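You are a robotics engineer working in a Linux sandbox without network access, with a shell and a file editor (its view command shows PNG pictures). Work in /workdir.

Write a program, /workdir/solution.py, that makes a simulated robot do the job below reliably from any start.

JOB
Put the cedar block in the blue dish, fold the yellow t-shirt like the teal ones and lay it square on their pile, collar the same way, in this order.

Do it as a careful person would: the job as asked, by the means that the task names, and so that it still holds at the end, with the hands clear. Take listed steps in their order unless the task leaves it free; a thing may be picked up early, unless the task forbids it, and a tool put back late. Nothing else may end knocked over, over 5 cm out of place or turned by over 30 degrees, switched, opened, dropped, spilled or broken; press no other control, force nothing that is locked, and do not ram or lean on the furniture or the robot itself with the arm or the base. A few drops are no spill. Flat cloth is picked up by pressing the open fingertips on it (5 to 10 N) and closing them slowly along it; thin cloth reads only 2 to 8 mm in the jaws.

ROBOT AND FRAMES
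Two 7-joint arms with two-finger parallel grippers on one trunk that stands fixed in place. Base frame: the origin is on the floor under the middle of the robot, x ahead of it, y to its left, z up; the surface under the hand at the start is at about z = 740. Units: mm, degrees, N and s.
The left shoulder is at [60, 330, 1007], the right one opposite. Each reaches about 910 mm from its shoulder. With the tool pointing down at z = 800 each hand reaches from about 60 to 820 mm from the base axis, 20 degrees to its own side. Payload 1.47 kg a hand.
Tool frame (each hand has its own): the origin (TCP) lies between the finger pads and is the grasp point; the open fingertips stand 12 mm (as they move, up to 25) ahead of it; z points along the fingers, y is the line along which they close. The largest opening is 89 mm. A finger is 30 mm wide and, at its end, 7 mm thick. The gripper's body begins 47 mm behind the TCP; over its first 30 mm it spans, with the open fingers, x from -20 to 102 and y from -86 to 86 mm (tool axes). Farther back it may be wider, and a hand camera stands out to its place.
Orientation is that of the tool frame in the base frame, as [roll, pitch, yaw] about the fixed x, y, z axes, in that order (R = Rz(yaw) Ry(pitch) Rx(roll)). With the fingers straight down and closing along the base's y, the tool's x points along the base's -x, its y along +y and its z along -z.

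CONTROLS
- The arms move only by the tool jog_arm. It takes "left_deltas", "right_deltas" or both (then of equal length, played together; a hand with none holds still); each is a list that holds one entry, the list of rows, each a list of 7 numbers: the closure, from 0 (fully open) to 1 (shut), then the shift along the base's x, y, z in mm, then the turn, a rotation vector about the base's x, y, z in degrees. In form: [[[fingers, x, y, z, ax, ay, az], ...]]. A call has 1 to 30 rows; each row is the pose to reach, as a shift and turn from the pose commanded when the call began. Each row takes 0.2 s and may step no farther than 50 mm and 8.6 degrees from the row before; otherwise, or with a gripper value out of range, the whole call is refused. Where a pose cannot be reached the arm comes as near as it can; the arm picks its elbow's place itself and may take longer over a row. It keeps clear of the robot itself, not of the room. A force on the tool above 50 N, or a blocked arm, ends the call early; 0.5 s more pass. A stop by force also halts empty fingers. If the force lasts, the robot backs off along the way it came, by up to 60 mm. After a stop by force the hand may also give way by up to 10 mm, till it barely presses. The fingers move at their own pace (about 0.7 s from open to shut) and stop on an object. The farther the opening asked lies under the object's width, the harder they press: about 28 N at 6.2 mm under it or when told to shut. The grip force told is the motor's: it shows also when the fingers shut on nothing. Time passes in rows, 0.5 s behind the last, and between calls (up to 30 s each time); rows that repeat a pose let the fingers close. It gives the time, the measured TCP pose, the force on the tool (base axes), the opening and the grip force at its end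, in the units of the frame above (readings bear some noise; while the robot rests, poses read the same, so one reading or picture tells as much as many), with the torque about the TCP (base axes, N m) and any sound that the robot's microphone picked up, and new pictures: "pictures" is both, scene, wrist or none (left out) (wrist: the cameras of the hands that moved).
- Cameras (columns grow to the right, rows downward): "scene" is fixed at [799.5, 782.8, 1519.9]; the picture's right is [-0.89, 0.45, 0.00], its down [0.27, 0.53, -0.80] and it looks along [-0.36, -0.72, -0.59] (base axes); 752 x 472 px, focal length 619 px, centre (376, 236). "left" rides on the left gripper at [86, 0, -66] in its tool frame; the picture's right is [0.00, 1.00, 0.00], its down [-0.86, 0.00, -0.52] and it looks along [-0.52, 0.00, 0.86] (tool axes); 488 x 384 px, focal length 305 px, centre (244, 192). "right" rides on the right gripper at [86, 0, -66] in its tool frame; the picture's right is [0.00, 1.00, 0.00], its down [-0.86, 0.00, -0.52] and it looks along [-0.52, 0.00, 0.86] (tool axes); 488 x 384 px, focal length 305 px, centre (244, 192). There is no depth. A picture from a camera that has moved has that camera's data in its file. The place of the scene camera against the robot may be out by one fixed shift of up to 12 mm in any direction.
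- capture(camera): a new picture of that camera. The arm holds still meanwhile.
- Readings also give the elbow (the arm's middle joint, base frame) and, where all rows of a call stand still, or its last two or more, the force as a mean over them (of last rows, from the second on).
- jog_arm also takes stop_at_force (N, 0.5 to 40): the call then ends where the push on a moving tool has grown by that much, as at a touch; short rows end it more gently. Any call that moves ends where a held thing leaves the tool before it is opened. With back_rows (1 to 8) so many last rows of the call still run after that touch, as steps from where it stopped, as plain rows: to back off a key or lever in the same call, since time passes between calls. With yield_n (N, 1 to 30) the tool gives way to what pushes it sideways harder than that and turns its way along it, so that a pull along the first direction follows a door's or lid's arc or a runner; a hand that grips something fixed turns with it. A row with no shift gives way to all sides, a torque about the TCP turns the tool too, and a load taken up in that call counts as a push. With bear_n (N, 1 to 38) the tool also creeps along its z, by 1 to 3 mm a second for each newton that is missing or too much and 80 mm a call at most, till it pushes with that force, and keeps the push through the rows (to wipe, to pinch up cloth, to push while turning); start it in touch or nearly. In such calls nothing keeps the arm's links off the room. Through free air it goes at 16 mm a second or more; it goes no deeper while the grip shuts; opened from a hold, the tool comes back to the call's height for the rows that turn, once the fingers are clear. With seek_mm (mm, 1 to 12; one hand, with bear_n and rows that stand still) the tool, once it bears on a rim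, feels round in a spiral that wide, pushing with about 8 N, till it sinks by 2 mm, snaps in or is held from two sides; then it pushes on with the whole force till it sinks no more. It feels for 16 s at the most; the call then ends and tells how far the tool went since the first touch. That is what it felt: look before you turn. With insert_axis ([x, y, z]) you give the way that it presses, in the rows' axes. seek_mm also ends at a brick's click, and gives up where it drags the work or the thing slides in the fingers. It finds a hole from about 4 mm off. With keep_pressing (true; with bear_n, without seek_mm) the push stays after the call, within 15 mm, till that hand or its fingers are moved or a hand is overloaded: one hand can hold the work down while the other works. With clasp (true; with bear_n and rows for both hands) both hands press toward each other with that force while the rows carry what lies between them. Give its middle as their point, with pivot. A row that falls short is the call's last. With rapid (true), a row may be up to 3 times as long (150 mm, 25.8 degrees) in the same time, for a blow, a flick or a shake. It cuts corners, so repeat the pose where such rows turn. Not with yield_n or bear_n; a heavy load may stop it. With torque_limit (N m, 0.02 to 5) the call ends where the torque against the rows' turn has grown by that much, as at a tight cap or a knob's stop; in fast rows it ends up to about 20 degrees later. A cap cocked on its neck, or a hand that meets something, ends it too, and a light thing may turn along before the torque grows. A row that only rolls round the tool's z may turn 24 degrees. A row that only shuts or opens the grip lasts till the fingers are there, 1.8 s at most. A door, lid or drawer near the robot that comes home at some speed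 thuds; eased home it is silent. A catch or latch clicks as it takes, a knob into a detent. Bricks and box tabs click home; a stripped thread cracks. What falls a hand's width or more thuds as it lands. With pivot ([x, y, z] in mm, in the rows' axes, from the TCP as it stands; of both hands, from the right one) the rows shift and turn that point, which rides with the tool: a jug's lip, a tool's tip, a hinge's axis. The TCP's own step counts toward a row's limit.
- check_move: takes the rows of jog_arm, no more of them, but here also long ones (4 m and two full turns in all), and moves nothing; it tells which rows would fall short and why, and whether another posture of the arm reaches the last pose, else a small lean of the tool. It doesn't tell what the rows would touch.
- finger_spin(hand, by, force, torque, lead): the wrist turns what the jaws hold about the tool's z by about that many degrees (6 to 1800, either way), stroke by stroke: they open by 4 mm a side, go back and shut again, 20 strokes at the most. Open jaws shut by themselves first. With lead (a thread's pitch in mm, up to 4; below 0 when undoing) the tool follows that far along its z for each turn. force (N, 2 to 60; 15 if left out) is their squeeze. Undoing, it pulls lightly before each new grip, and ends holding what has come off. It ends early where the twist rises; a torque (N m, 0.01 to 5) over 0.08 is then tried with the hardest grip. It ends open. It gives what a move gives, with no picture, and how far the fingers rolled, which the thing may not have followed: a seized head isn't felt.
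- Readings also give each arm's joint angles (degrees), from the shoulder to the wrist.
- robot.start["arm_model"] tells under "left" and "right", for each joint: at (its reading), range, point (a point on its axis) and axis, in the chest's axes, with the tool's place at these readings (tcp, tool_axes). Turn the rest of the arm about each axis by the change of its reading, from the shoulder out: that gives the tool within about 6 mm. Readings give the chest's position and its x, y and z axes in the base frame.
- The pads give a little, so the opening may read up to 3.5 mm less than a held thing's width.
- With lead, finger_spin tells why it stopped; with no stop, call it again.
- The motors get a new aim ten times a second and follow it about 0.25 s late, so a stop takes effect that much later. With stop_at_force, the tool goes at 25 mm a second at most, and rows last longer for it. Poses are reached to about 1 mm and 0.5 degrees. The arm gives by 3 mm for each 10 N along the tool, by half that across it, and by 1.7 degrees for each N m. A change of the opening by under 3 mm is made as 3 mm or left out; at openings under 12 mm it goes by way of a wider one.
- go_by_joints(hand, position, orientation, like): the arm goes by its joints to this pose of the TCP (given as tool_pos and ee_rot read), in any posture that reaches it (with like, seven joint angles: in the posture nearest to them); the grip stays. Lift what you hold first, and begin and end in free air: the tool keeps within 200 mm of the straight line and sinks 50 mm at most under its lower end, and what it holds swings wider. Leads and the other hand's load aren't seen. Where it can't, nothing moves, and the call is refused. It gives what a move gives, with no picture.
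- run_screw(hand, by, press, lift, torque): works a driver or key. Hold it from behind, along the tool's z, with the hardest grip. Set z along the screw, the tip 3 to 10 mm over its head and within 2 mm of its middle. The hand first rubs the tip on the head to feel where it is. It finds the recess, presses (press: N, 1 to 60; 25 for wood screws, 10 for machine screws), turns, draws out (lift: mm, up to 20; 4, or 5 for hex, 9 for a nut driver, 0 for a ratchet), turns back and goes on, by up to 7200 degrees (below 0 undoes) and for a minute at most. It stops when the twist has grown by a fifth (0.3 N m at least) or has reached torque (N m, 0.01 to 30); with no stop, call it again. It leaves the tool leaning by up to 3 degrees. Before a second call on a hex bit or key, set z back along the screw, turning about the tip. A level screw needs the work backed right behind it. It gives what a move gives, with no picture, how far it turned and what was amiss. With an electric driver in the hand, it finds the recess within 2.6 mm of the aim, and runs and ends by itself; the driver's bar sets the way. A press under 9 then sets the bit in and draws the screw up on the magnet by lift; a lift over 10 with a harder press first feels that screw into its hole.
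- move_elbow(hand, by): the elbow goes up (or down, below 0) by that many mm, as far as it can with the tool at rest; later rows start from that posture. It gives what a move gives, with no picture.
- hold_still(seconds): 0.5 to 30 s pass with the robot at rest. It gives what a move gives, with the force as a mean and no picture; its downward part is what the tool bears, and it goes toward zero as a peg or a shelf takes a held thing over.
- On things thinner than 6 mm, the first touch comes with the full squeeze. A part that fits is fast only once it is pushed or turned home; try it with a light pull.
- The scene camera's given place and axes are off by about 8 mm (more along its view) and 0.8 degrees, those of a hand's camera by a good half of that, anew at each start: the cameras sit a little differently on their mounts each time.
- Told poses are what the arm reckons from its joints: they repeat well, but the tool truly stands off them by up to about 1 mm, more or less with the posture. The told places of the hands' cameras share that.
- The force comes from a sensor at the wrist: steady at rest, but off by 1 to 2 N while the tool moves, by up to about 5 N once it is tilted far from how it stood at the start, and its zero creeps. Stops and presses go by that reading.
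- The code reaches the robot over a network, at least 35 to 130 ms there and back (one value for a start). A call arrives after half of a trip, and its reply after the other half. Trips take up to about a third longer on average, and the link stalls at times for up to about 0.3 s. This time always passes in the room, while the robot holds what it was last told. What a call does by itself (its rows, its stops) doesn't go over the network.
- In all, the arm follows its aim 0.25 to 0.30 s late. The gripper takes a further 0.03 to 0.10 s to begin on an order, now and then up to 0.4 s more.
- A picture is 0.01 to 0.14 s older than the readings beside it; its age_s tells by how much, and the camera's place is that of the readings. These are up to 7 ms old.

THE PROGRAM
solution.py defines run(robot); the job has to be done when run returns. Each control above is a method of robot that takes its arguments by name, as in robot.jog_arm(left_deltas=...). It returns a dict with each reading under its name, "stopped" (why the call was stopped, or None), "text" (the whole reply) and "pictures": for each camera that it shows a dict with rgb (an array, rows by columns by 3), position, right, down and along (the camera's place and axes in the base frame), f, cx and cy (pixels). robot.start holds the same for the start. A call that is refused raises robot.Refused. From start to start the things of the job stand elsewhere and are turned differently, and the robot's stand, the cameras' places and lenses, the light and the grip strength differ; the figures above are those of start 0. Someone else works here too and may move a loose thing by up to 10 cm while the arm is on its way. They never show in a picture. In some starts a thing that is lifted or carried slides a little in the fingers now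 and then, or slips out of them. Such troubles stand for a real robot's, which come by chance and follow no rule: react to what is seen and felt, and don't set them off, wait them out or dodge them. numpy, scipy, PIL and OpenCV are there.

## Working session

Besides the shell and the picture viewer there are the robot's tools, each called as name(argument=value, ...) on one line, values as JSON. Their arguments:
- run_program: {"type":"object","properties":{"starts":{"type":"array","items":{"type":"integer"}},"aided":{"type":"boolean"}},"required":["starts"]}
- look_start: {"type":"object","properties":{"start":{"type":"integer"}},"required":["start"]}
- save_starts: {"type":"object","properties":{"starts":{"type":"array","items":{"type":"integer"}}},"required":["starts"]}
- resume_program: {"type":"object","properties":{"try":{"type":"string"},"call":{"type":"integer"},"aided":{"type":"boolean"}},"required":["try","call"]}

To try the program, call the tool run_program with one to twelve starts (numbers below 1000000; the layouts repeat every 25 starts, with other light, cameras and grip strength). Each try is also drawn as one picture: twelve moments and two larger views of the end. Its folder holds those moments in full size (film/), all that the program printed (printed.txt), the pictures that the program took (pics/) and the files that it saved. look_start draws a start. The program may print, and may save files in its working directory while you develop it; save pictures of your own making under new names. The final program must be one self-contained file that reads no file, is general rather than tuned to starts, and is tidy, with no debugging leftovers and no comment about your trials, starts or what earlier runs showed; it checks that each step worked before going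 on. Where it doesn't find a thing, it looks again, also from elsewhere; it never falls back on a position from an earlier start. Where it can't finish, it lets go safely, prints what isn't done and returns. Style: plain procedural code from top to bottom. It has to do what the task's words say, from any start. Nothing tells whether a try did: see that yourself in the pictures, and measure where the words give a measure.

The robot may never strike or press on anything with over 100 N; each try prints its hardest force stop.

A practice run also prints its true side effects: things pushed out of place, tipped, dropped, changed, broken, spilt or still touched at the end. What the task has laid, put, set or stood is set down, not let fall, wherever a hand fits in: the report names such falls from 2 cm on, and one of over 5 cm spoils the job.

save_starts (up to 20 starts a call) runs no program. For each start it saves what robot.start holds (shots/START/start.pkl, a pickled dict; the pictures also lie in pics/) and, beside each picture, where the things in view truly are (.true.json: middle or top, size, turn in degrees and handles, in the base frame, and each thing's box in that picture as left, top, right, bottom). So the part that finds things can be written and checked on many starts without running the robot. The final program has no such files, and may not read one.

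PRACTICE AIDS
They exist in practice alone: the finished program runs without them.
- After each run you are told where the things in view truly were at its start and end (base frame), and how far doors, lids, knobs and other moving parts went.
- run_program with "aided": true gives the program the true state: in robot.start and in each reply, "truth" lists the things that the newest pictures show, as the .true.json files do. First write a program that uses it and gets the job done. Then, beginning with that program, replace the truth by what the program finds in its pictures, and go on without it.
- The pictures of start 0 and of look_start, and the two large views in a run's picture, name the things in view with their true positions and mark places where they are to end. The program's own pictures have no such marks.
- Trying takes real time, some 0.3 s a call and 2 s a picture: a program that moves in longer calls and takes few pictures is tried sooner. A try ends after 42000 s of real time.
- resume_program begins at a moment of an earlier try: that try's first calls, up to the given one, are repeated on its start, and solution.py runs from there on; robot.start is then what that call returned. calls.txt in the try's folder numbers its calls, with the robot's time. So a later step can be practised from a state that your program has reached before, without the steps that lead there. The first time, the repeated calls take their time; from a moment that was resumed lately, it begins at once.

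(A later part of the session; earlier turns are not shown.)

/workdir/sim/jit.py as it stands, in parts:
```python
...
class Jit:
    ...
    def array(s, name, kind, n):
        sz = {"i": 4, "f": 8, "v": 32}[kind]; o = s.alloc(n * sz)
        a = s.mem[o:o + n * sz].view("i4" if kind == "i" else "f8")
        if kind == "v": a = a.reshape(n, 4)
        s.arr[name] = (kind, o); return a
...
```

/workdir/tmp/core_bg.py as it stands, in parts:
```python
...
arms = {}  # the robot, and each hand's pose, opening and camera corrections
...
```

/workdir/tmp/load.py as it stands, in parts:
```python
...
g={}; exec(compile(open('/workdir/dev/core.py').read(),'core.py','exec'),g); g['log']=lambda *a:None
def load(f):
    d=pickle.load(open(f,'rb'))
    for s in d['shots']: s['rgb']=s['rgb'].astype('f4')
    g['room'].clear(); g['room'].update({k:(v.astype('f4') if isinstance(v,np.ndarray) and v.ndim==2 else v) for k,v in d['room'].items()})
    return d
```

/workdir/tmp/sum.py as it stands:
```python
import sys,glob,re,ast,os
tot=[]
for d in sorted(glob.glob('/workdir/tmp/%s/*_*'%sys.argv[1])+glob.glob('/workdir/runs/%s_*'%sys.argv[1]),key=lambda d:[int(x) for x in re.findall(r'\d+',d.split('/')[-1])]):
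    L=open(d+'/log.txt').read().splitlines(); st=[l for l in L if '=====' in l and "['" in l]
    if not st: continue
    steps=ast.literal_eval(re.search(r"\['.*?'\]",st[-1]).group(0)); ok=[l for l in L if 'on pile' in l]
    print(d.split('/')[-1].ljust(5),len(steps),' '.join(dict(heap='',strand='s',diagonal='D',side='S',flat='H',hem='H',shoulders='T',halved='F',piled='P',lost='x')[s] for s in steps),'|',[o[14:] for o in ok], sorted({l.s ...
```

```bash
cd /workdir; python3 tmp/sum.py 014 | cut -c1-330; echo; cat tmp/bg14.txt | cut -c1-300
```

```text
014_start1 14  s s D s s s D S F P s s D | ['off [2. 6. 6. 3.] out [ 8.  6. 19.  2.] 1.0 [-70.  -3.   3.]'] []
014_start7 6  s s D T F | ['off [-4.  2. 13. -7.] out [7. 4. 9. 6.] 1.0 [-89.   4.   6.]', 'off [-4.  3. 13. -3.] out [6. 3. 8. 3.] 1.0 [-89.   9.   5.]'] []
014_start12 3  s s | [] []
014_start17 12  s s D T F F s D T F F | ['off [-1.  2.  8. -6.] out [8. 3. 7. 1.] 1.0 [-76.  12.   2.]', 'off [-1.  4.  8. -4.] out [7. 3. 8. 1.] 1.0 [-75.  13.   2.]'] []
014_start20 12  s s D T F P s s D T F | ['off [ 7. -4.  8. 21.] out [10.  1.  3.  5.] 1.0 [-60. -13.   1.]', 'off [ 18.  -7. -11.   7.] out [10.  3.  6.  1.] 1.0 [-59. -15.   2.]', 'off [ 18.  -5. -12.   7.] out [10.  2.  5.  2.] 1.0 [-60. -13.   2.]'] []
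014_start24 6  s s D T F | ['off [13. -2. -2. 14.] out [12.  1.  4. 13.] 1.0 [-71. -10.   2.]', 'off [12.  1.  0. 15.] out [11.  1.  3.  9.] 1.0 [-72. -11.   2.]'] []

The shirt does not lie folded on the pile.
0:0 t 486 active 192 real 201 17 ['heap', 'strand', 'strand', 'diagonal', 'side', 'strand', 'diagonal', 'shoulders', 'halved', 'piled', 'strand', 'strand', 'diagonal', 'side', 'hem', 'strand']  ['on pile off [-16.   4.   9.  10.] out [4. 1. 8. 3.] 1.0 [-85.  -9.  -4.]'] ('TRUE', [-275, 76, -640, -13
The shirt does not lie folded on the pile.
1:1 t 474 active 197 real 234 16 ['heap', 'strand', 'strand', 'strand', 'strand', 'diagonal', 'side', 'strand', 'strand', 'strand', 'diagonal', 'shoulders', 'shoulders', 'shoulders', 'strand', 'diagonal']  [] ('TRUE', [-166, 222, -491, -173, 741, 785], [-63, -457], [-46, -424]) ['hands close']
2:2 t 179 active 57 real 75 6 packet  ['on pile off [-6.  6.  1. -1.] out [3. 3. 7. 6.] 1.0 [-74. -10.   2.]'] ('TRUE', [-122, 115, -109, 113, 777, 820], [109, -6], [-65, -10]) []
The shirt does not lie folded on the pile.
3:0 t 476 active 211 real 222 17 ['heap', 'strand', 'diagonal', 'shoulders', 'hem', 'side', 'shoulders', 'strand', 'diagonal', 'shoulders', 'shoulders', 'hem', 'halved', 'piled', 'strand', 'strand']  ['on pile off [-5. 20. -0.  5.] out [4. 6. 7. 4.] 1.0 [-70.  14.  -2.]'] ('TRUE', [-183, 164, -682, 
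The shirt does not lie folded on the pile.
4:1 t 514 active 195 real 200 16 ['heap', 'strand', 'strand', 'diagonal', 'side', 'side', 'side', 'shoulders', 'shoulders', 'strand', 'diagonal', 'shoulders', 'shoulders', 'strand', 'diagonal', 'hem']  [] ('TRUE', [-315, 48, -163, 167, 741, 809], [-109, -99], [-179, 27]) []
5:2 t 298 active 105 real 136 10 packet  ['on pile off [-12.   1.   7.   7.] out [5. 4. 8. 0.] 1.0 [-79. -14.  -3.]'] ('TRUE', [-128, 114, -112, 110, 779, 811], [107, -15], [-69, -12]) []
/workdir/sim/world.py:28: RuntimeWarning: divide by zero encountered in scalar divide
  w = np.clip(room / .3, .02, 1); J = J * w; e *= min(1, 80 / np.linalg.norm(e))
The shirt does not lie folded on the pile.
6:0 t 493 active 196 real 226 17 ['heap', 'strand', 'strand', 'diagonal', 'shoulders', 'shoulders', 'halved', 'halved', 'piled', 'strand', 'strand', 'diagonal', 'shoulders', 'strand', 'diagonal', 'shoulders']  ['on pile off [-20.  17.   8.   5.] out [6. 6. 4. 8.] 1.0 [-82.  16.   3.]'] ('TRUE', [-27
The shirt does not lie folded on the pile.
7:1 t 520 active 190 real 206 16 ['heap', 'strand', 'strand', 'diagonal', 'side', 'shoulders', 'shoulders', 'strand', 'diagonal', 'side', 'strand', 'diagonal', 'side', 'halved', 'halved', 'strand']  [] ('TRUE', [-511, -139, -412, 59, 740, 762], [-174, -64], [-330, -146]) []
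The shirt does not lie folded on the pile.
8:2 t 485 active 185 real 191 17 ['heap', 'strand', 'strand', 'diagonal', 'side', 'halved', 'halved', 'piled', 'strand', 'strand', 'diagonal', 'hem', 'strand', 'strand', 'diagonal', 'side']  ['on pile off [-10.   5.   5.   5.] out [ 6.  2. 14.  3.] 1.0 [-77.  12.   0.]'] ('TRUE', [-255, 225, -582, -
The shirt does not lie folded on the pile.
9:0 t 489 active 197 real 190 16 ['heap', 'strand', 'diagonal', 'shoulders', 'side', 'shoulders', 'shoulders', 'side', 'strand', 'diagonal', 'side', 'hem', 'halved', 'strand', 'strand', 'strand']  [] ('TRUE', [-101, 326, -573, -167, 741, 783], [-77, -298], [90, -349]) []
The shirt does not lie folded on the pile.
10:1 t 483 active 195 real 230 16 ['heap', 'strand', 'strand', 'diagonal', 'strand', 'diagonal', 'hem', 'strand', 'diagonal', 'shoulders', 'strand', 'diagonal', 'shoulders', 'strand', 'diagonal', 'shoulders']  [] ('TRUE', [-13, 439, -577, -284, 741, 771], [71, -340], [187, -447]) []
The shirt does not lie folded on the pile.
11:2 t 473 active 213 real 203 16 ['heap', 'strand', 'lost', 'strand', 'diagonal', 'shoulders', 'shoulders', 'hem', 'side', 'halved', 'halved', 'strand', 'diagonal', 'shoulders', 'strand', 'diagonal']  [] ('TRUE', [-251, 123, -590, -94, 729, 773], [-139, -574], [-113, -401]) []
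The shirt does not lie folded on the pile.
12:0 t 520 active 203 real 209 17 ['heap', 'strand', 'diagonal', 'shoulders', 'shoulders', 'halved', 'halved', 'piled', 'strand', 'strand', 'diagonal', 'side', 'side', 'side', 'halved', 'strand']  ['on pile off [-21.   0.  14.  11.] out [ 9.  1. 12.  2.] 1.0 [-88.   2.  -7.]'] ('TRUE', [-260, 31, -4
The shirt does not lie folded on the pile.
13:1 t 486 active 194 real 213 16 ['heap', 'strand', 'strand', 'diagonal', 'shoulders', 'shoulders', 'hem', 'shoulders', 'side', 'strand', 'diagonal', 'shoulders', 'strand', 'diagonal', 'shoulders', 'strand']  [] ('TRUE', [-193, 172, -604, -119, 741, 763], [53, -153], [-19, -309]) ['hands close']
14:2 t 300 active 108 real 136 10 packet  ['on pile off [ 3.  8. -7.  6.] out [6. 1. 6. 2.] 1.0 [-56.  18.  -7.]'] ('TRUE', [-114, 133, -119, 113, 761, 820], [124, -8], [-48, 12]) ['hands close', 'left falls short']
The shirt does not lie folded on the pile.
15:0 t 467 active 188 real 200 16 ['heap', 'strand', 'strand', 'diagonal', 'side', 'side', 'strand', 'diagonal', 'side', 'strand', 'diagonal', 'side', 'shoulders', 'shoulders', 'shoulders', 'halved']  [] ('TRUE', [-335, -62, -471, -103, 741, 767], [-99, -255], [-275, -260]) []
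/workdir/sim/world.py:28: RuntimeWarning: divide by zero encountered in scalar divide
  w = np.clip(room / .3, .02, 1); J = J * w; e *= min(1, 80 / np.linalg.norm(e))
The shirt does not lie folded on the pile.
16:1 t 472 active 182 real 210 16 ['heap', 'strand', 'strand', 'diagonal', 'side', 'hem', 'halved', 'halved', 'strand', 'diagonal', 'shoulders', 'halved', 'halved', 'strand', 'diagonal', 'strand']  [] ('TRUE', [-326, -103, -436, 26, 741, 778], [-233, -61], [-147, -149]) ['hands close']
The shirt does not lie folded on the pile.
17:2 t 482 active 196 real 178 16 ['heap', 'strand', 'strand', 'diagonal', 'side', 'halved', 'halved', 'strand', 'diagonal', 'side', 'halved', 'strand', 'strand', 'diagonal', 'shoulders', 'strand']  [] ('TRUE', [-276, 165, -459, -33, 741, 797], [-255, -192], [-97, -225]) []
The shirt does not lie folded on the pile.
18:0 t 487 active 208 real 210 17 ['heap', 'strand', 'strand', 'strand', 'strand', 'diagonal', 'strand', 'diagonal', 'side', 'strand', 'diagonal', 'shoulders', 'shoulders', 'shoulders', 'halved', 'piled']  ['on pile off [-9.  8.  5. -6.] out [ 6.  2. 15. 13.] 1.0 [-75.  -6.   2.]'] ('TRUE', [-172, 1
20:2 t 188 active 59 real 62 6 packet  ['on pile off [-6.  4.  0.  8.] out [ 6.  8. 13.  3.] 1.0 [-75. -15.   0.]'] ('TRUE', [-129, 119, -117, 115, 774, 811], [111, -9], [-66, -14]) ['hands close']
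The shirt does not lie folded on the pile.
19:1 t 482 active 198 real 188 17 ['heap', 'strand', 'strand', 'diagonal', 'shoulders', 'shoulders', 'strand', 'diagonal', 'shoulders', 'shoulders', 'shoulders', 'halved', 'piled', 'strand', 'strand', 'diagonal']  ['on pile off [-9.  2. 13. 21.] out [5. 4. 2. 2.] 1.0 [-77. -13.  -2.]'] ('TRUE', [-27
22:1 t 214 active 72 real 76 7 packet  ['on pile off [-13.   9.  10.   5.] out [4. 3. 1. 2.] 1.0 [-83.  -6.  -2.]'] ('TRUE', [-127, 109, -113, 112, 779, 818], [102, -10], [-75, -8]) []
The shirt does not lie folded on the pile.
21:0 t 477 active 187 real 178 17 ['heap', 'strand', 'diagonal', 'shoulders', 'halved', 'halved', 'strand', 'diagonal', 'shoulders', 'halved', 'piled', 'strand', 'strand', 'diagonal', 'shoulders', 'strand']  ['on pile off [-19.   7.  12.   7.] out [7. 2. 5. 3.] 1.0 [-81.  -6.  -5.]'] ('TRUE', [-79, 
The shirt does not lie folded on the pile.
23:2 t 475 active 213 real 201 17 ['heap', 'strand', 'strand', 'diagonal', 'shoulders', 'halved', 'halved', 'strand', 'diagonal', 'shoulders', 'halved', 'piled', 'strand', 'strand', 'diagonal', 'strand']  ['on pile off [-10.  -8.   2.  24.] out [ 7. 12.  8.  2.] 1.0 [-77. -21.   2.]'] ('TRUE', [-68,
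24:0 t 463 active 182 real 179 17 packet  ['on pile off [-3. 11.  6.  8.] out [ 1. 10.  4.  3.] 1.0 [-66.  13.  -4.]', 'on pile off [-10.   4.   6.   4.] out [8. 6. 5. 1.] 1.0 [-79. -18.   3.]'] ('TRUE', [-126, 118, -110, 118, 770, 808], [106, -8], [-70, -16]) []
done
```

```bash
cd /workdir; ls runs/014_start1 | head -80 | tr '\n' ' '; cat tmp/grid.py; cat tmp/lg.sh
```

```text
calls.txt film film.png g01_hang.png g02_hang.png g03_hang.png g04_hang.png g05_hang.png g06_hang.png g07_hang.png g08_hang.png g09_hang.png g10_draped.png g10_over_pile.png g12_hang.png g13_hang.png g14_hang.png g15_hang.png log.txt pics printed.txt s01.pkl s02.pkl s03.pkl s04.pkl s05.pkl s06.pkl s07.pkl s08.pkl s09.pkl s10.pkl s11.pkl s12.pkl s13.pkl s14.pkl s15.pkl solution.py v01.png v02.png v03.png v04.png v05.png v06.png v07.png v08.png v09.png v10.png v11.png v12.png v13.png v14.png v15.png import sys,glob,cv2,numpy as np
out,sc,per,pat=sys.argv[1],float(sys.argv[2]),int(sys.argv[3]),sys.argv[4]; rows=[]
for d in sys.argv[5:]:
    fs=sorted(glob.glob(d+'/'+pat)); fs=[f for f in fs if not f.endswith('v01.png')]
    ims=[cv2.resize(cv2.imread(f),None,fx=sc,fy=sc,interpolation=cv2.INTER_AREA) for f in fs]
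    if not ims: continue
    for im,f in zip(ims,fs): cv2.putText(im,d.split('/')[-1].replace('start','')+(' '+f.split('/')[-1][:-4] if pat[0]!='v' else ''),(4,im.shape[0]-5),0,.45,(255,255,255))
    ims+=[ims[0]*0]*(-len(ims)%per); rows+=[np.hstack(ims[i:i+per]) for i in range(0,len(ims),per)]
cv2.imwrite(out,np.vstack(rows))
#!/bin/bash
# lg.sh dir from to [all]
awk "/===== $2 /,/===== $3 /" $1/log.txt | { [ -n "$4" ] && cat || grep -v '      |'; } | sed 's/np.float64//g; s/array//g; s/ area .*//; s/hand would fall short//g; s/another posture.*//' | cut -c1-${W:-200}
```

```bash
cd /workdir; python3 tmp/grid.py tmp/a.png 0.7 7 'v[01]*.png' runs/014_start1 runs/014_start7 runs/014_start12 runs/014_start24; python3 tmp/grid.py tmp/b.png 0.7 7 'v[01]*.png' runs/014_start17 runs/014_start20
```

```text
(no output)
```

View /workdir/tmp/a.png

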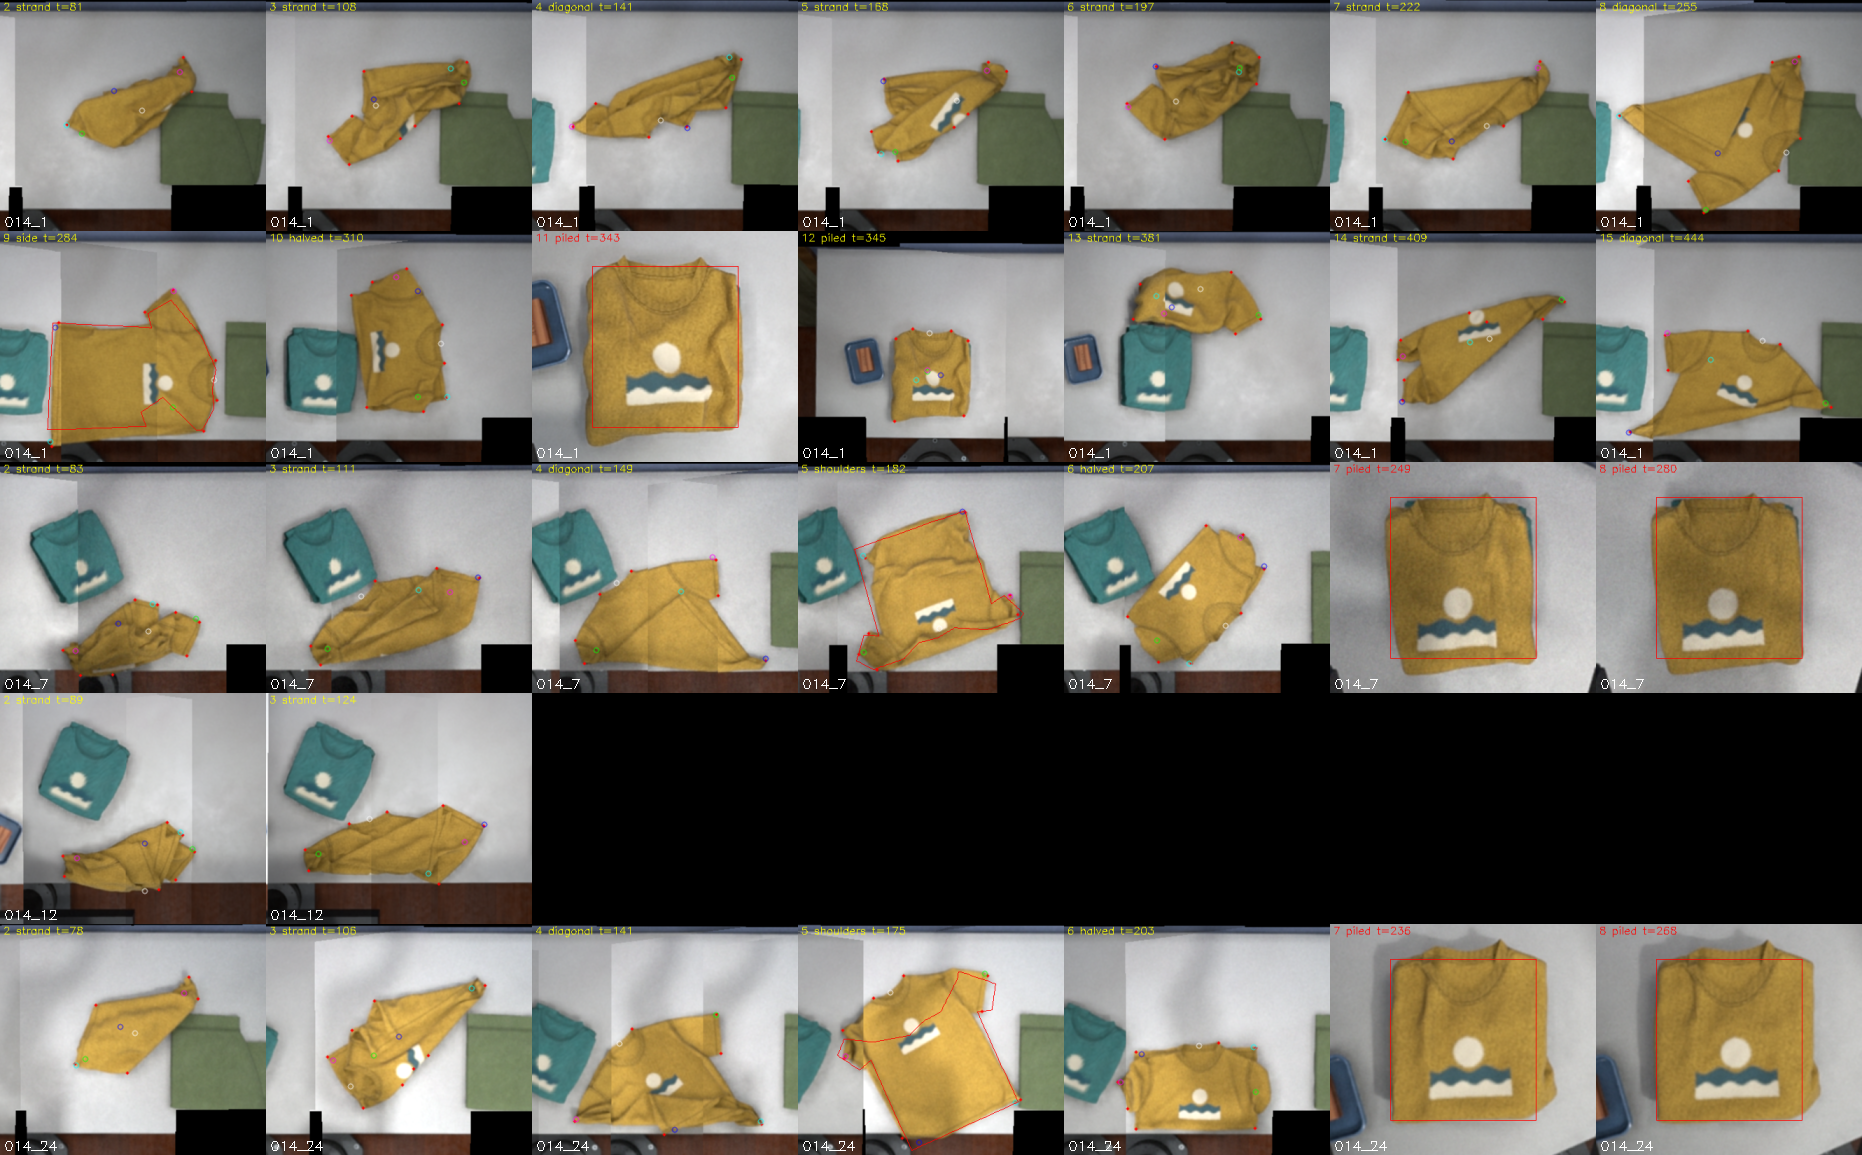

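View /workdir/tmp/b.png

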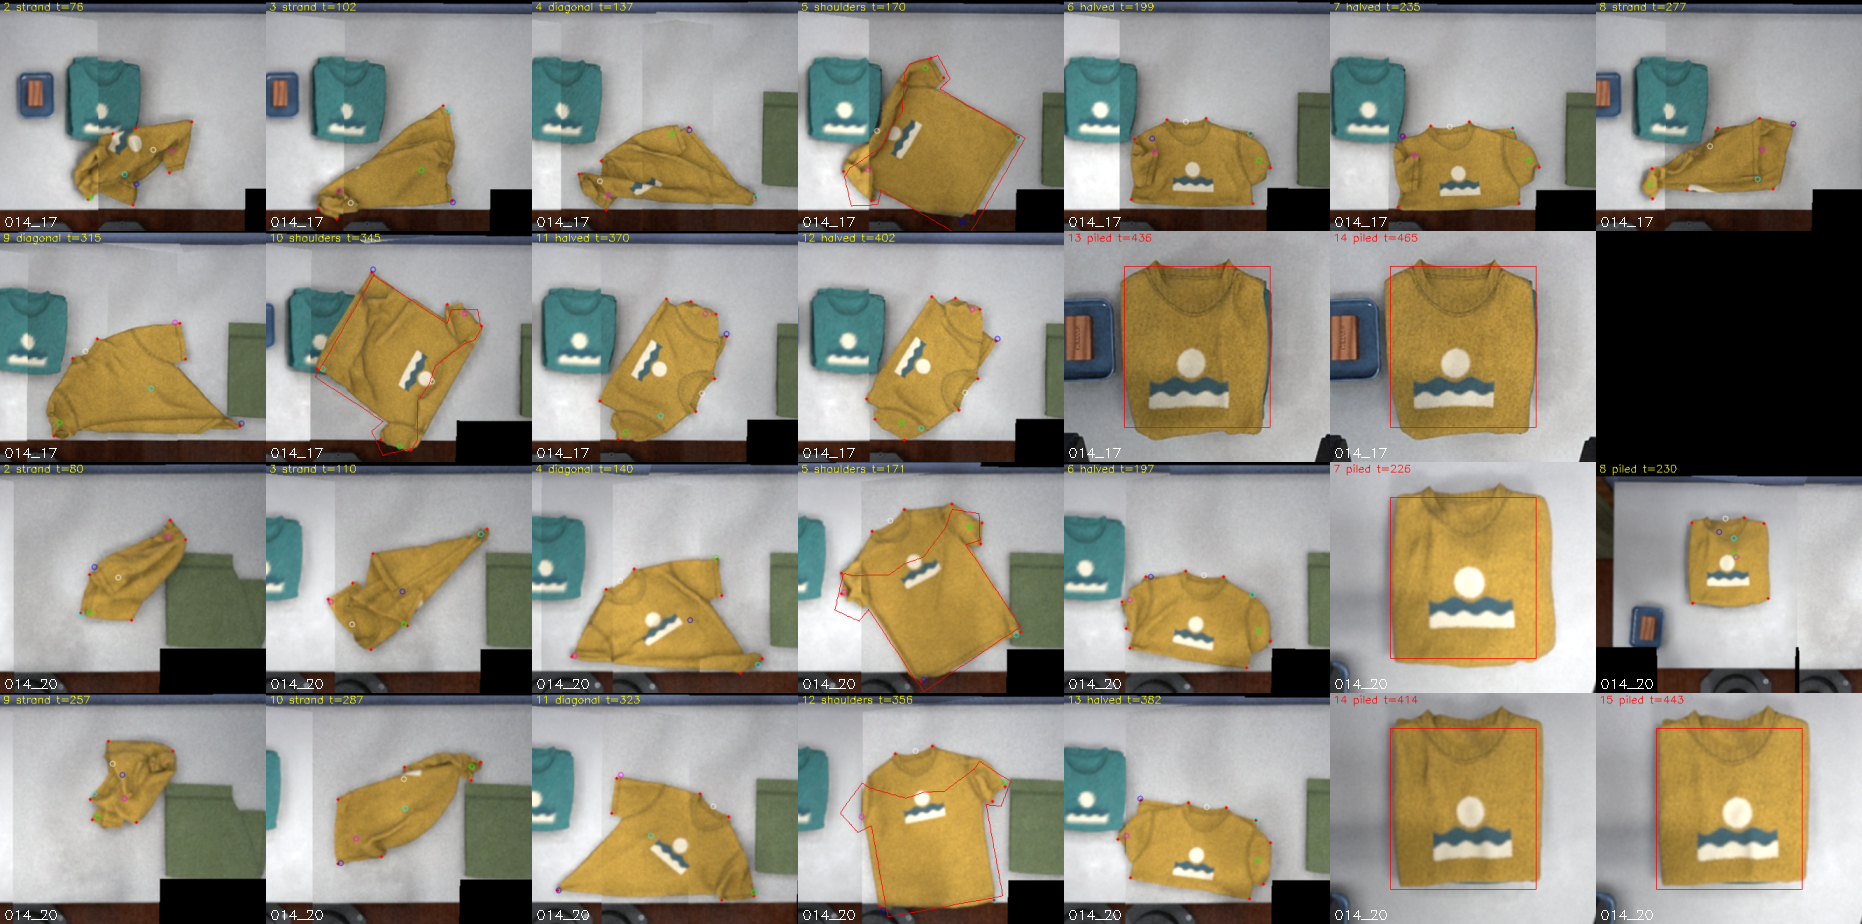

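```bash
cd /workdir; W=260 tmp/lg.sh runs/014_start12 3 99 all | head -40; for s in 1 7 17 20 24; do echo == $s; grep -E "drape way|on pile|patted|packet" runs/014_start$s/log.txt | sed "s/'own_corners.*'neck'//" | cut -c1-330; done
```

```text
124.0 ===== 3 ['heap', 'strand', 'strand']
124.0 strand (([ 294., -268.]), (141.70681887902006), np.float32(0.6566125)) (([ 422., -768.]), (-71.83412393152625), np.float32(0.70843005)) 516.12
128.3       | l [382, 69, 1298] w88.8 f[1, 0, 0] q[20, -22, 23, 92, -13, 85, 41] r [618, -379, 1040] w88.4 f[0, 0, 0] q[0, 8, -6, 98, 1, 64, -1]  W1137
129.9       | l [568, 94, 1040] w88.8 f[1, 0, 0] q[6, 8, 21, 98, -3, 64, 2] r [618, -379, 1040] w88.4 f[0, 0, 0] q[0, 8, -6, 98, 1, 64, -1]  W1141
129.9 check 3 every row is in reach
129.9 diagonal cost 12 drop 320 [([  65., -136.]), ([453., 153.])] ((11.913651351071486), ([ 240., -540.]), 0, 1, (345.0))
129.9 check 10 every row is in reach
129.9 pinch {'left': (([ 311., -282.]), -78, (0.)), 'right': (([ 415., -747.]), -80, (0.))}
133.7       | l [311, -282, 770] w40.3 f[1, 0, 3] q[47, 56, 32, 73, -31, 59, 6] r [415, -748, 768] w39.6 f[0, 0, 0] q[-32, 33, -19, 109, 16, 41, 19]  W1162
141.7       | l [312, -283, 771] w8.9 f[2, -1, 6] q[47, 56, 32, 73, -31, 59, 6] r [416, -748, 767] w3.7 f[0, 1, 6] q[-32, 33, -19, 109, 16, 40, 19]  W1400
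141.7 plan 11.91 [ 240. -540.] 0 1 345.0
145.0       | l [575, -288, 1114] w8.1 f[1, 0, 0] q[34, 46, 34, 49, -32, 49, -28] r [578, -773, 1119] w3.7 f[0, 0, 0] q[-29, 34, -21, 52, 13, 79, 46]  W1483
146.7       | l [575, -267, 1118] w8.1 f[1, -2, 0] q[35, 47, 34, 44, -30, 57, -31] r [580, -798, 1123] w3.7 f[0, 2, 1] q[-32, 36, -21, 49, 14, 77, 45]  W1522
146.7 taut 477 525 528 False
150.4       | l [241, -276, 781] w8.1 f[0, -2, 0] q[48, 50, 35, 83, -32, 57, 2] r [240, -802, 780] w3.7 f[1, 2, 0] q[-45, 25, -25, 120, 17, 38, 11]  W1618
152.3       | l [240, -276, 851] w44.8 f[0, 0, 0] q[47, 44, 38, 82, -29, 64, -1] r [240, -803, 849] w44.8 f[0, 0, -1] q[-42, 17, -29, 118, 11, 47, 15]  W1657
155.9       | l [382, 39, 1299] w88.8 f[0, 0, 0] q[16, -19, 28, 88, -13, 85, 44] r [382, -540, 1299] w88.8 f[0, 0, 0] q[-13, -29, -20, 98, 7, 83, -31]  W1716
158.0       | l [382, 40, 1299] w88.8 f[0, 0, 0] q[16, -18, 29, 88, -14, 85, 43] r [382, -720, 1299] w88.8 f[0, 0, 0] q[-16, 5, -53, 67, 33, 96, -60]  W1753
160.9       | l [382, 70, 1299] w88.8 f[0, 0, 1] q[16, -23, 24, 92, -11, 84, 40] r [382, -339, 1298] w88.8 f[0, 0, 0] q[-12, -42, 4, 108, 7, 82, -7]  W1808
164.3       | l [513, 40, 1302] w88.8 f[0, 0, 0] q[17, 9, 29, 59, -23, 93, 40] r [514, -540, 1302] w88.8 f[0, 0, 0] q[-13, -4, -17, 74, 13, 86, -29]  W1864
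166.9       | l [382, 41, 1298] w88.8 f[1, 0, 0] q[17, -19, 28, 88, -13, 85, 43] r [382, -700, 1298] w88.8 f[0, 0, 0] q[-26, -2, -36, 73, 27, 92, -56]  W1899
170.7       | l [382, 300, 1298] w88.8 f[0, 0, 0] q[17, -42, -3, 108, -10, 82, 12] r [382, -200, 1299] w88.8 f[0, 0, 0] q[-24, -44, 24, 104, 18, 84, 2]  W1967
172.7       | l [382, 229, 1298] w88.8 f[0, 0, 0] q[16, -38, 5, 106, -8, 82, 20] r [382, -181, 1299] w88.8 f[0, 0, 0] q[-24, -44, 27, 103, 18, 85, 5]  W2007
172.7 box 5 [ 246. -296.] 90 176 44
172.7 box 5 [386. -89.] 153 64 36
172.7 box 200 [387. -81.] 153 129 99
172.7 box 5 [ 241. -303.] 90 190 34
172.7 box 5 [384. -83.] 153 69 39
172.7 block in dish? 2 3
172.7 end [{'name': 'cedar block', 'centre': [388.0, -82.0, 754.0], 'size': [70.0, 40.0, 20.0], 'yaw': -27.0, 'tilt': 0, 'foot_top_z': [744.0, 764.0]}, {'name': 'blue dish', 'top': [391.0, -80.0, 744.0], 'size': [82.0, 112.0], 'yaw': 63.0}, {'name': 'yellow t-
== 1
315.1 drape way 24 -1 ['right', 'left']
343.1 on pile off [2. 6. 6. 3.] out [ 8.  6. 19.  2.] 1.0 [-70.  -3.   3.]
343.1 ===== 11 packet area [{'name': 'yellow t-shirt', 'centre': [521.0, 29.0, 798.0], 'corners': [[418.0, 127.0, 790.0], [432.0, -77.0, 793.0], [645.0, -84.0, 807.0], [647.0, 123.0, 790.0]], 'top_z': 838.0, : [668.0, 20.0, 783.0]}]
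== 7
212.4 drape way 41 -1 ['right', 'left']
249.0 on pile off [-4.  2. 13. -7.] out [7. 4. 9. 6.] 1.0 [-89.   4.   6.]
249.0 ===== 7 packet area [{'name': 'yellow t-shirt', 'centre': [563.0, -147.0, 794.0], 'corners': [[421.0, -126.0, 796.0], [508.0, -282.0, 805.0], [707.0, -169.0, 794.0], [621.0, -5.0, 795.0]], 'top_z': 818.0, : [675.0, -83.0, 790.0]}]
275.0 patted
280.0 on pile off [-4.  3. 13. -3.] out [6. 3. 8. 3.] 1.0 [-89.   9.   5.]
280.0 ===== 8 packet area [{'name': 'yellow t-shirt', 'centre': [562.0, -147.0, 793.0], 'corners': [[419.0, -124.0, 792.0], [509.0, -284.0, 803.0], [707.0, -170.0, 793.0], [620.0, -5.0, 795.0]], 'top_z': 819.0, : [674.0, -83.0, 792.0]}]
== 17
204.0 drape way 1435 -1 ['right', 'left']
240.3 drape way 1347 -1 ['right', 'left']
375.8 drape way 2115 1 ['right', 'left']
407.2 drape way 70 -1 ['right', 'left']
436.9 on pile off [-1.  2.  8. -6.] out [8. 3. 7. 1.] 1.0 [-76.  12.   2.]
436.9 ===== 13 packet area [{'name': 'yellow t-shirt', 'centre': [705.0, -82.0, 795.0], 'corners': [[599.0, 0.0, 804.0], [589.0, -179.0, 791.0], [806.0, -188.0, 799.0], [814.0, 24.0, 781.0]], 'top_z': 823.0, : [833.0, -86.0, 782.0]}]
460.0 patted
465.1 on pile off [-1.  4.  8. -4.] out [7. 3. 8. 1.] 1.0 [-75.  13.   2.]
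465.1 ===== 14 packet area [{'name': 'yellow t-shirt', 'centre': [705.0, -82.0, 793.0], 'corners': [[598.0, 0.0, 802.0], [591.0, -181.0, 789.0], [808.0, -189.0, 793.0], [816.0, 26.0, 782.0]], 'top_z': 820.0, : [833.0, -85.0, 782.0]}]
== 20
202.9 drape way 8 1 ['right', 'left']
226.2 on pile off [ 7. -4.  8. 21.] out [10.  1.  3.  5.] 1.0 [-60. -13.   1.]
226.2 ===== 7 packet area [{'name': 'yellow t-shirt', 'centre': [614.0, 64.0, 793.0], 'corners': [[503.0, 172.0, 794.0], [516.0, -49.0, 782.0], [737.0, -41.0, 786.0], [737.0, 171.0, 798.0]], 'top_z': 815.0, : [747.0, 75.0, 782.0]}]
386.9 drape way 9 1 ['right', 'left']
414.4 on pile off [ 18.  -7. -11.   7.] out [10.  3.  6.  1.] 1.0 [-59. -15.   2.]
414.4 ===== 14 packet area [{'name': 'yellow t-shirt', 'centre': [630.0, 71.0, 793.0], 'corners': [[513.0, 166.0, 797.0], [521.0, -27.0, 803.0], [743.0, -36.0, 791.0], [749.0, 174.0, 787.0]], 'top_z': 814.0, : [752.0, 75.0, 787.0]}]
436.9 patted
443.3 on pile off [ 18.  -5. -12.   7.] out [10.  2.  5.  2.] 1.0 [-60. -13.   2.]
443.3 ===== 15 packet area [{'name': 'yellow t-shirt', 'centre': [630.0, 72.0, 792.0], 'corners': [[515.0, 171.0, 796.0], [520.0, -28.0, 794.0], [743.0, -36.0, 791.0], [749.0, 174.0, 786.0]], 'top_z': 812.0, : [751.0, 74.0, 787.0]}]
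== 24
207.7 drape way 11 1 ['right', 'left']
236.6 on pile off [13. -2. -2. 14.] out [12.  1.  4. 13.] 1.0 [-71. -10.   2.]
236.6 ===== 7 packet area [{'name': 'yellow t-shirt', 'centre': [529.0, 55.0, 792.0], 'corners': [[401.0, -17.0, 777.0], [584.0, -89.0, 795.0], [672.0, 103.0, 793.0], [469.0, 198.0, 797.0]], 'top_z': 815.0, : [650.0, 12.0, 788.0]}]
263.9 patted
268.6 on pile off [12.  1.  0. 15.] out [11.  1.  3.  9.] 1.0 [-72. -11.   2.]
268.6 ===== 8 packet area [{'name': 'yellow t-shirt', 'centre': [528.0, 55.0, 791.0], 'corners': [[398.0, -8.0, 778.0], [582.0, -90.0, 795.0], [671.0, 104.0, 793.0], [468.0, 199.0, 802.0]], 'top_z': 814.0, : [649.0, 11.0, 791.0]}]
```

```bash
cd /workdir; python3 - <<'EOF'
import cv2,glob,numpy as np
fs=sorted(glob.glob('runs/014_start12/g*.png'))[-1:]+sorted(glob.glob('runs/014_start12/film/*'))[-3:]
print(fs)
ims=[cv2.resize(cv2.imread(f),(752,472)) for f in fs]
cv2.imwrite('tmp/a.png',np.vstack([np.hstack(ims[:2]),np.hstack(ims[2:4])]))
EOF
```

```text
['runs/014_start12/g03_hang.png', 'runs/014_start12/film/09_128s.png', 'runs/014_start12/film/10_156s.png', 'runs/014_start12/film/11_173s.png']
```

View /workdir/tmp/a.png

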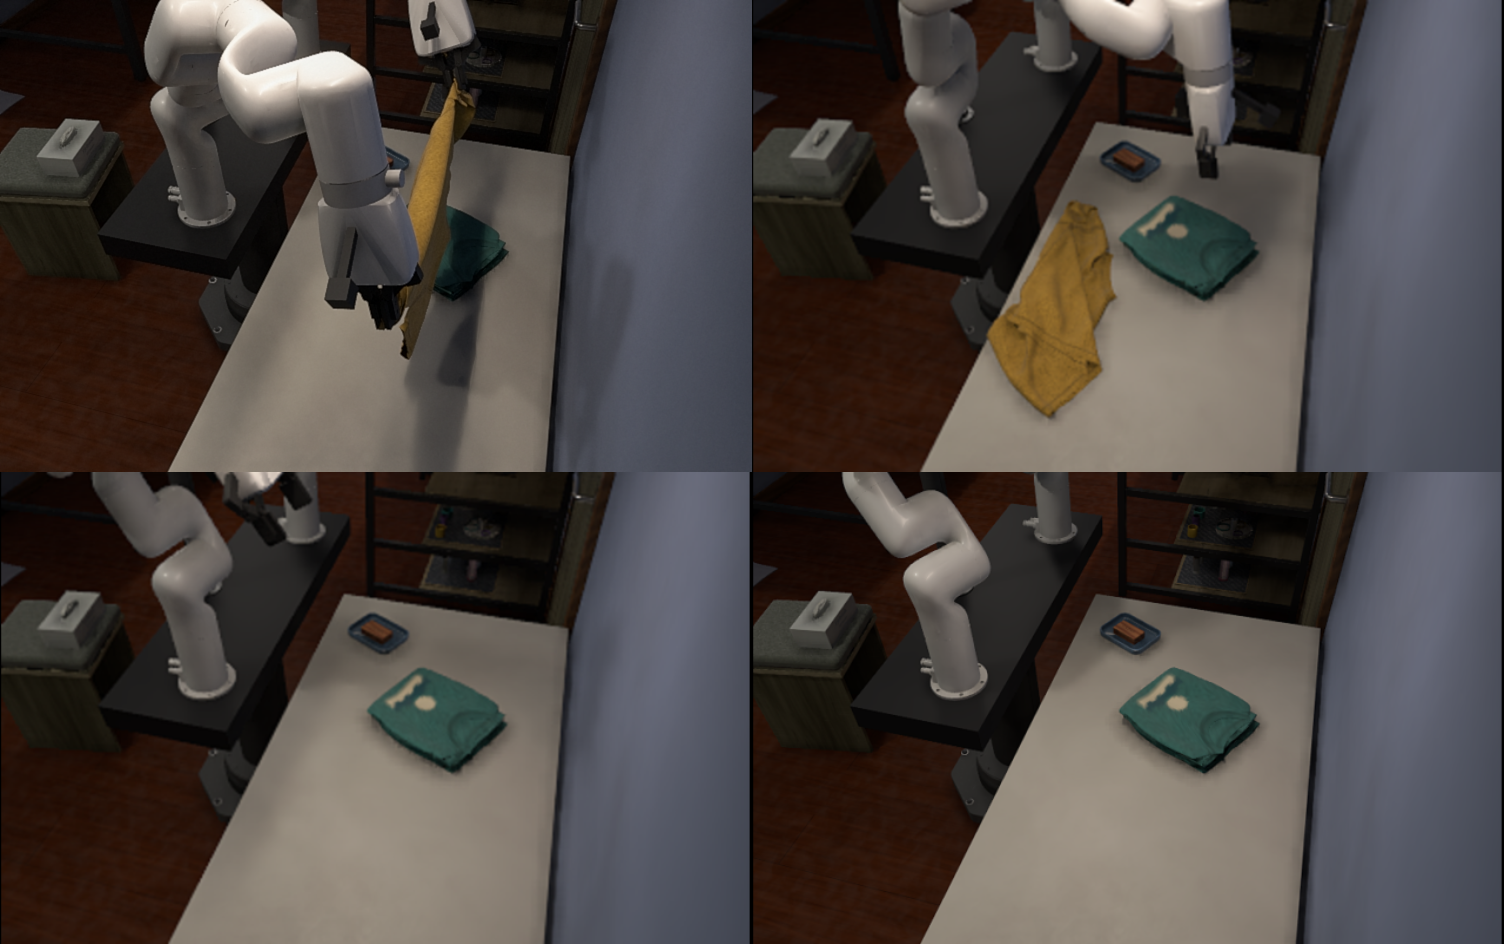

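```bash
cd /workdir; grep -H " table " runs/01[34]_start*/log.txt; grep -n "^FRONT" sim/world.py; cat tmp/load.py; head -30 runs/014_start12/log.txt | cut -c1-200; ls runs/014_start12/pics | head -20
```

```text
runs/013_start0/log.txt: 15.7 table [ 360. -944.] [938. 372.]
runs/013_start11/log.txt: 14.1 table [ 408. -852.] [988. 472.]
runs/013_start16/log.txt: 14.3 table [  358. -1148.] [932. 170.]
runs/013_start23/log.txt: 14.6 table [  412. -1000.] [992. 318.]
runs/013_start4/log.txt: 14.1 table [  310. -1198.] [886. 120.]
runs/013_start5/log.txt: 14.0 table [ 260. -846.] [838. 470.]
runs/014_start1/log.txt: 14.5 table [ 360. -946.] [938. 368.]
runs/014_start12/log.txt: 14.3 table [  202. -1218.] [832. 136.]
runs/014_start17/log.txt: 14.3 table [ 410. -994.] [986. 320.]
runs/014_start20/log.txt: 14.3 table [ 308. -894.] [882. 418.]
runs/014_start24/log.txt: 15.0 table [ 310. -948.] [890. 370.]
runs/014_start7/log.txt: 14.4 table [  254. -1048.] [832. 270.]
5:FRONT = [360,365,360,310,315,255,320,280,290,370,320,405,255,220,320,375,345,415,255,265,315,405,260,420,325]
import pickle,glob,sys,os,numpy as np,cv2
os.chdir('/workdir/tmp')
g={}; exec(compile(open('/workdir/dev/core.py').read(),'core.py','exec'),g); g['log']=lambda *a:None
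def load(f):
    d=pickle.load(open(f,'rb'))
    for s in d['shots']: s['rgb']=s['rgb'].astype('f4')
    g['room'].clear(); g['room'].update({k:(v.astype('f4') if isinstance(v,np.ndarray) and v.ndim==2 else v) for k,v in d['room'].items()})
    return d
  0.0       | l [463, -15, 1068] w88.8 f[0, 0, 0] q[32, 10, 10, 88, -2, 82, -138] r [381, -515, 1087] w88.8 f[0, 0, 0] q[-65, -24, 28, 118, 11, 84, 139]  W0
  3.1       | l [399, 480, 1100] w88.8 f[0, 0, 0] q[-10, -21, -11, 115, -4, 85, -20] r [381, -515, 1087] w88.8 f[0, 0, 0] q[-65, -24, 28, 118, 11, 84, 139]  W8
  6.8       | l [400, 480, 1100] w88.8 f[0, 0, 0] q[-10, -21, -11, 115, -4, 85, -20] r [430, -380, 1130] w88.8 f[0, 0, 0] q[-7, -19, 0, 109, 0, 90, -8]  W16
  9.1       | l [428, 234, 1245] w88.8 f[0, 0, 0] q[8, -40, -2, 121, 18, 64, -31] r [429, -466, 1245] w88.8 f[0, 0, 0] q[-20, -39, 4, 121, -11, 62, 21]  W23
 11.8       | l [430, 206, 1244] w88.8 f[0, 0, 0] q[-31, -43, 40, 109, 1, 75, 42] r [430, -494, 1245] w88.8 f[0, 0, 0] q[20, -34, -42, 105, 10, 78, -56]  W30
 11.8 mount left [-6.5 -5.2]
 11.8 mount right [-2.2  3.5]
 14.3       | l [398, 199, 1294] w88.8 f[0, 0, 0] q[-9, -46, 20, 114, 8, 69, 10] r [398, -650, 1293] w88.8 f[0, 0, 0] q[9, -27, -46, 94, 6, 73, -40]  W37
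 14.3 table [  202. -1218.] [832. 136.]
 17.4       | l [382, 150, 1299] w88.8 f[0, 0, 0] q[-10, -37, 26, 100, 8, 83, 16] r [382, -259, 1299] w88.8 f[0, 0, 0] q[-2, -41, 10, 108, 3, 81, 7]  W44
 17.4 box 5 [ 246. -360.] 90 204 44
 17.4 box 5 [ 578. -328.] 76 70 42
 17.4 box 200 [387. -81.] 152 129 101
 17.4 block in dish? -284 129
 17.4 block grip right 180 0 180
 20.7       | l [568, 566, 1041] w88.8 f[0, 0, 0] q[0, 8, -27, 98, 4, 64, -3] r [382, -260, 1299] w88.8 f[0, 0, 0] q[-2, -41, 10, 108, 3, 81, 7]  W52
 22.7       | l [568, 566, 1041] w88.8 f[0, 0, 0] q[0, 9, -27, 98, 5, 64, -3] r [611, -232, 1039] w88.8 f[0, 0, 0] q[6, 8, 4, 98, 0, 64, 0]  W56
 26.3       | l [568, 566, 1041] w88.8 f[0, 0, 0] q[0, 9, -27, 98, 5, 64, -3] r [583, -312, 968] w65.9 f[0, 0, 0] q[8, 10, -6, 104, 1, 66, 105]  W64
 26.3 box 5 [ 579. -325.] 77 72 40
 27.7       | l [568, 566, 1041] w88.8 f[0, 0, 0] q[0, 9, -27, 98, 5, 64, -3] r [578, -324, 848] w65.9 f[0, 0, 0] q[10, 18, -10, 115, 4, 48, 101]  W68
 31.9       | l [568, 566, 1041] w88.8 f[0, 0, 0] q[0, 9, -27, 98, 5, 64, -3] r [578, -324, 801] w65.9 f[0, 0, 0] q[9, 23, -9, 117, 5, 41, 100] stopped in row 18 (right hand): the force on the tool ch
 31.9 felt 783.05
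 32.8       | l [568, 566, 1041] w88.8 f[0, 0, 0] q[0, 9, -27, 98, 5, 64, -3] r [578, -324, 808] w65.9 f[0, 0, 0] q[9, 22, -9, 117, 5, 42, 100]  W80
 34.2       | l [568, 566, 1041] w88.8 f[0, 0, 0] q[0, 9, -27, 98, 5, 64, -3] r [578, -324, 808] w40.0 f[0, 0, 0] q[9, 22, -9, 117, 5, 42, 100]  W85
 35.1       | l [568, 566, 1041] w88.8 f[0, 0, 0] q[0, 9, -27, 98, 5, 64, -3] r [578, -324, 854] w40.0 f[0, 0, 0] q[10, 17, -10, 115, 4, 48, 101]  W87
 37.7       | l [568, 566, 1041] w88.8 f[0, 0, 0] q[0, 9, -27, 98, 5, 64, -3] r [371, -73, 928] w40.0 f[0, 0, 0] q[29, -10, 10, 134, 2, 56, 66]  W96
 37.7 box 200 [387. -81.] 153 129 99
 39.1       | l [568, 566, 1041] w88.8 f[0, 0, 0] q[0, 9, -27, 98, 4, 64, -3] r [387, -82, 802] w40.0 f[0, 0, 0] q[28, 6, 9, 141, -1, 33, 65]  W99
 42.3       | l [568, 566, 1041] w88.8 f[0, 0, 0] q[0, 9, -27, 98, 5, 64, -3] r [387, -81, 771] w40.0 f[0, 0, 1] q[28, 11, 9, 142, -3, 28, 66] stopped in row 12 (right hand): the force on the tool cha
 43.5       | l [568, 566, 1041] w88.8 f[0, 0, 0] q[0, 9, -27, 98, 5, 64, -3] r [387, -81, 771] w50.0 f[0, 0, 0] q[28, 11, 9, 142, -3, 28, 66]  W110
000_left.json
000_left.png
000_right.json
000_right.png
000_scene.json
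000_scene.png
004_left.json
004_left.png
004_right.json
004_right.png
005_left.json
005_left.png
005_right.json
005_right.png
006_left.json
006_left.png
006_right.json
006_right.png
008_left.json
008_left.png
```

```bash
cd /workdir; cat > tmp/tb.py <<'EOF'
exec(open('/workdir/tmp/load.py').read())
import json
from scipy import ndimage as ndi
def shot(run,n,h,arms):
    j=json.load(open(f'{run}/pics/{n}_{h}.json')); s={k:np.array(v) if isinstance(v,list) else v for k,v in j.items()}
    rgb=cv2.imread(f'{run}/pics/{n}_{h}.png')[...,::-1]; s['rgb']=(cv2.GaussianBlur(rgb.astype('f4'),(0,0),.6)+1)/arms[h]['grey']
    s['position']=s['position']+arms[h]['mount']@np.array([s['down'],s['right']]); return s
if __name__=='__main__':
  ims=[]
  for run in sorted(glob.glob('/workdir/runs/01[34]_start*')):
    d=load(run+'/s01.pkl'); sh=[shot(run,'006',h,d['arms']) for h in ('left','right')]
    g['map_table'](sh); r=g['room']; P=g['GRID'][r['inside']>=0]; print(run[-11:],P.min(0),P.max(0),P.max(0)-P.min(0))
    v=g['top_view'](sh,740); m=g['blobs'](g['pale'](v,.12))[0]; im=np.clip(cv2.cvtColor(v,cv2.COLOR_HSV2BGR)*190,0,255).astype('u1'); im[m&~ndi.binary_erosion(m)]=0,0,255; im[abs(r['inside'])<1.5]=0,255,0
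    ims.append(cv2.resize(im[::-1,::-1],None,fx=.55,fy=.55,interpolation=cv2.INTER_AREA))
  cv2.imwrite('a.png',np.vstack([np.hstack(ims[i:i+3]) for i in range(0,12,3)]))
EOF
cat runs/014_start12/pics/006_left.json | head -c 600; python3 tmp/tb.py
```

```text
{"position": [419.4, 200.3, 1400.3], "right": [0.0016, -1.0, 0.0018], "down": [-0.9856, -0.0019, -0.169], "along": [0.169, -0.0015, -0.9856], "f": 305.1, "cx": 244.0, "cy": 192.0, "age_s": 0.052}Traceback (most recent call last):
  File "/workdir/tmp/tb.py", line 11, in <module>
    d=load(run+'/s01.pkl'); sh=[shot(run,'006',h,d['arms']) for h in ('left','right')]
                                ~~~~^^^^^^^^^^^^^^^^^^^^^^^
  File "/workdir/tmp/tb.py", line 5, in shot
    j=json.load(open(f'{run}/pics/{n}_{h}.json')); s={k:np.array(v) if isinstance(v,list) else v for k,v in j.items()}
                ~~~~^^^^^^^^^^^^^^^^^^^^^^^^^^^^
FileNotFoundError: [Errno 2] No such file or directory: '/workdir/runs/013_start0/pics/006_left.json'
```

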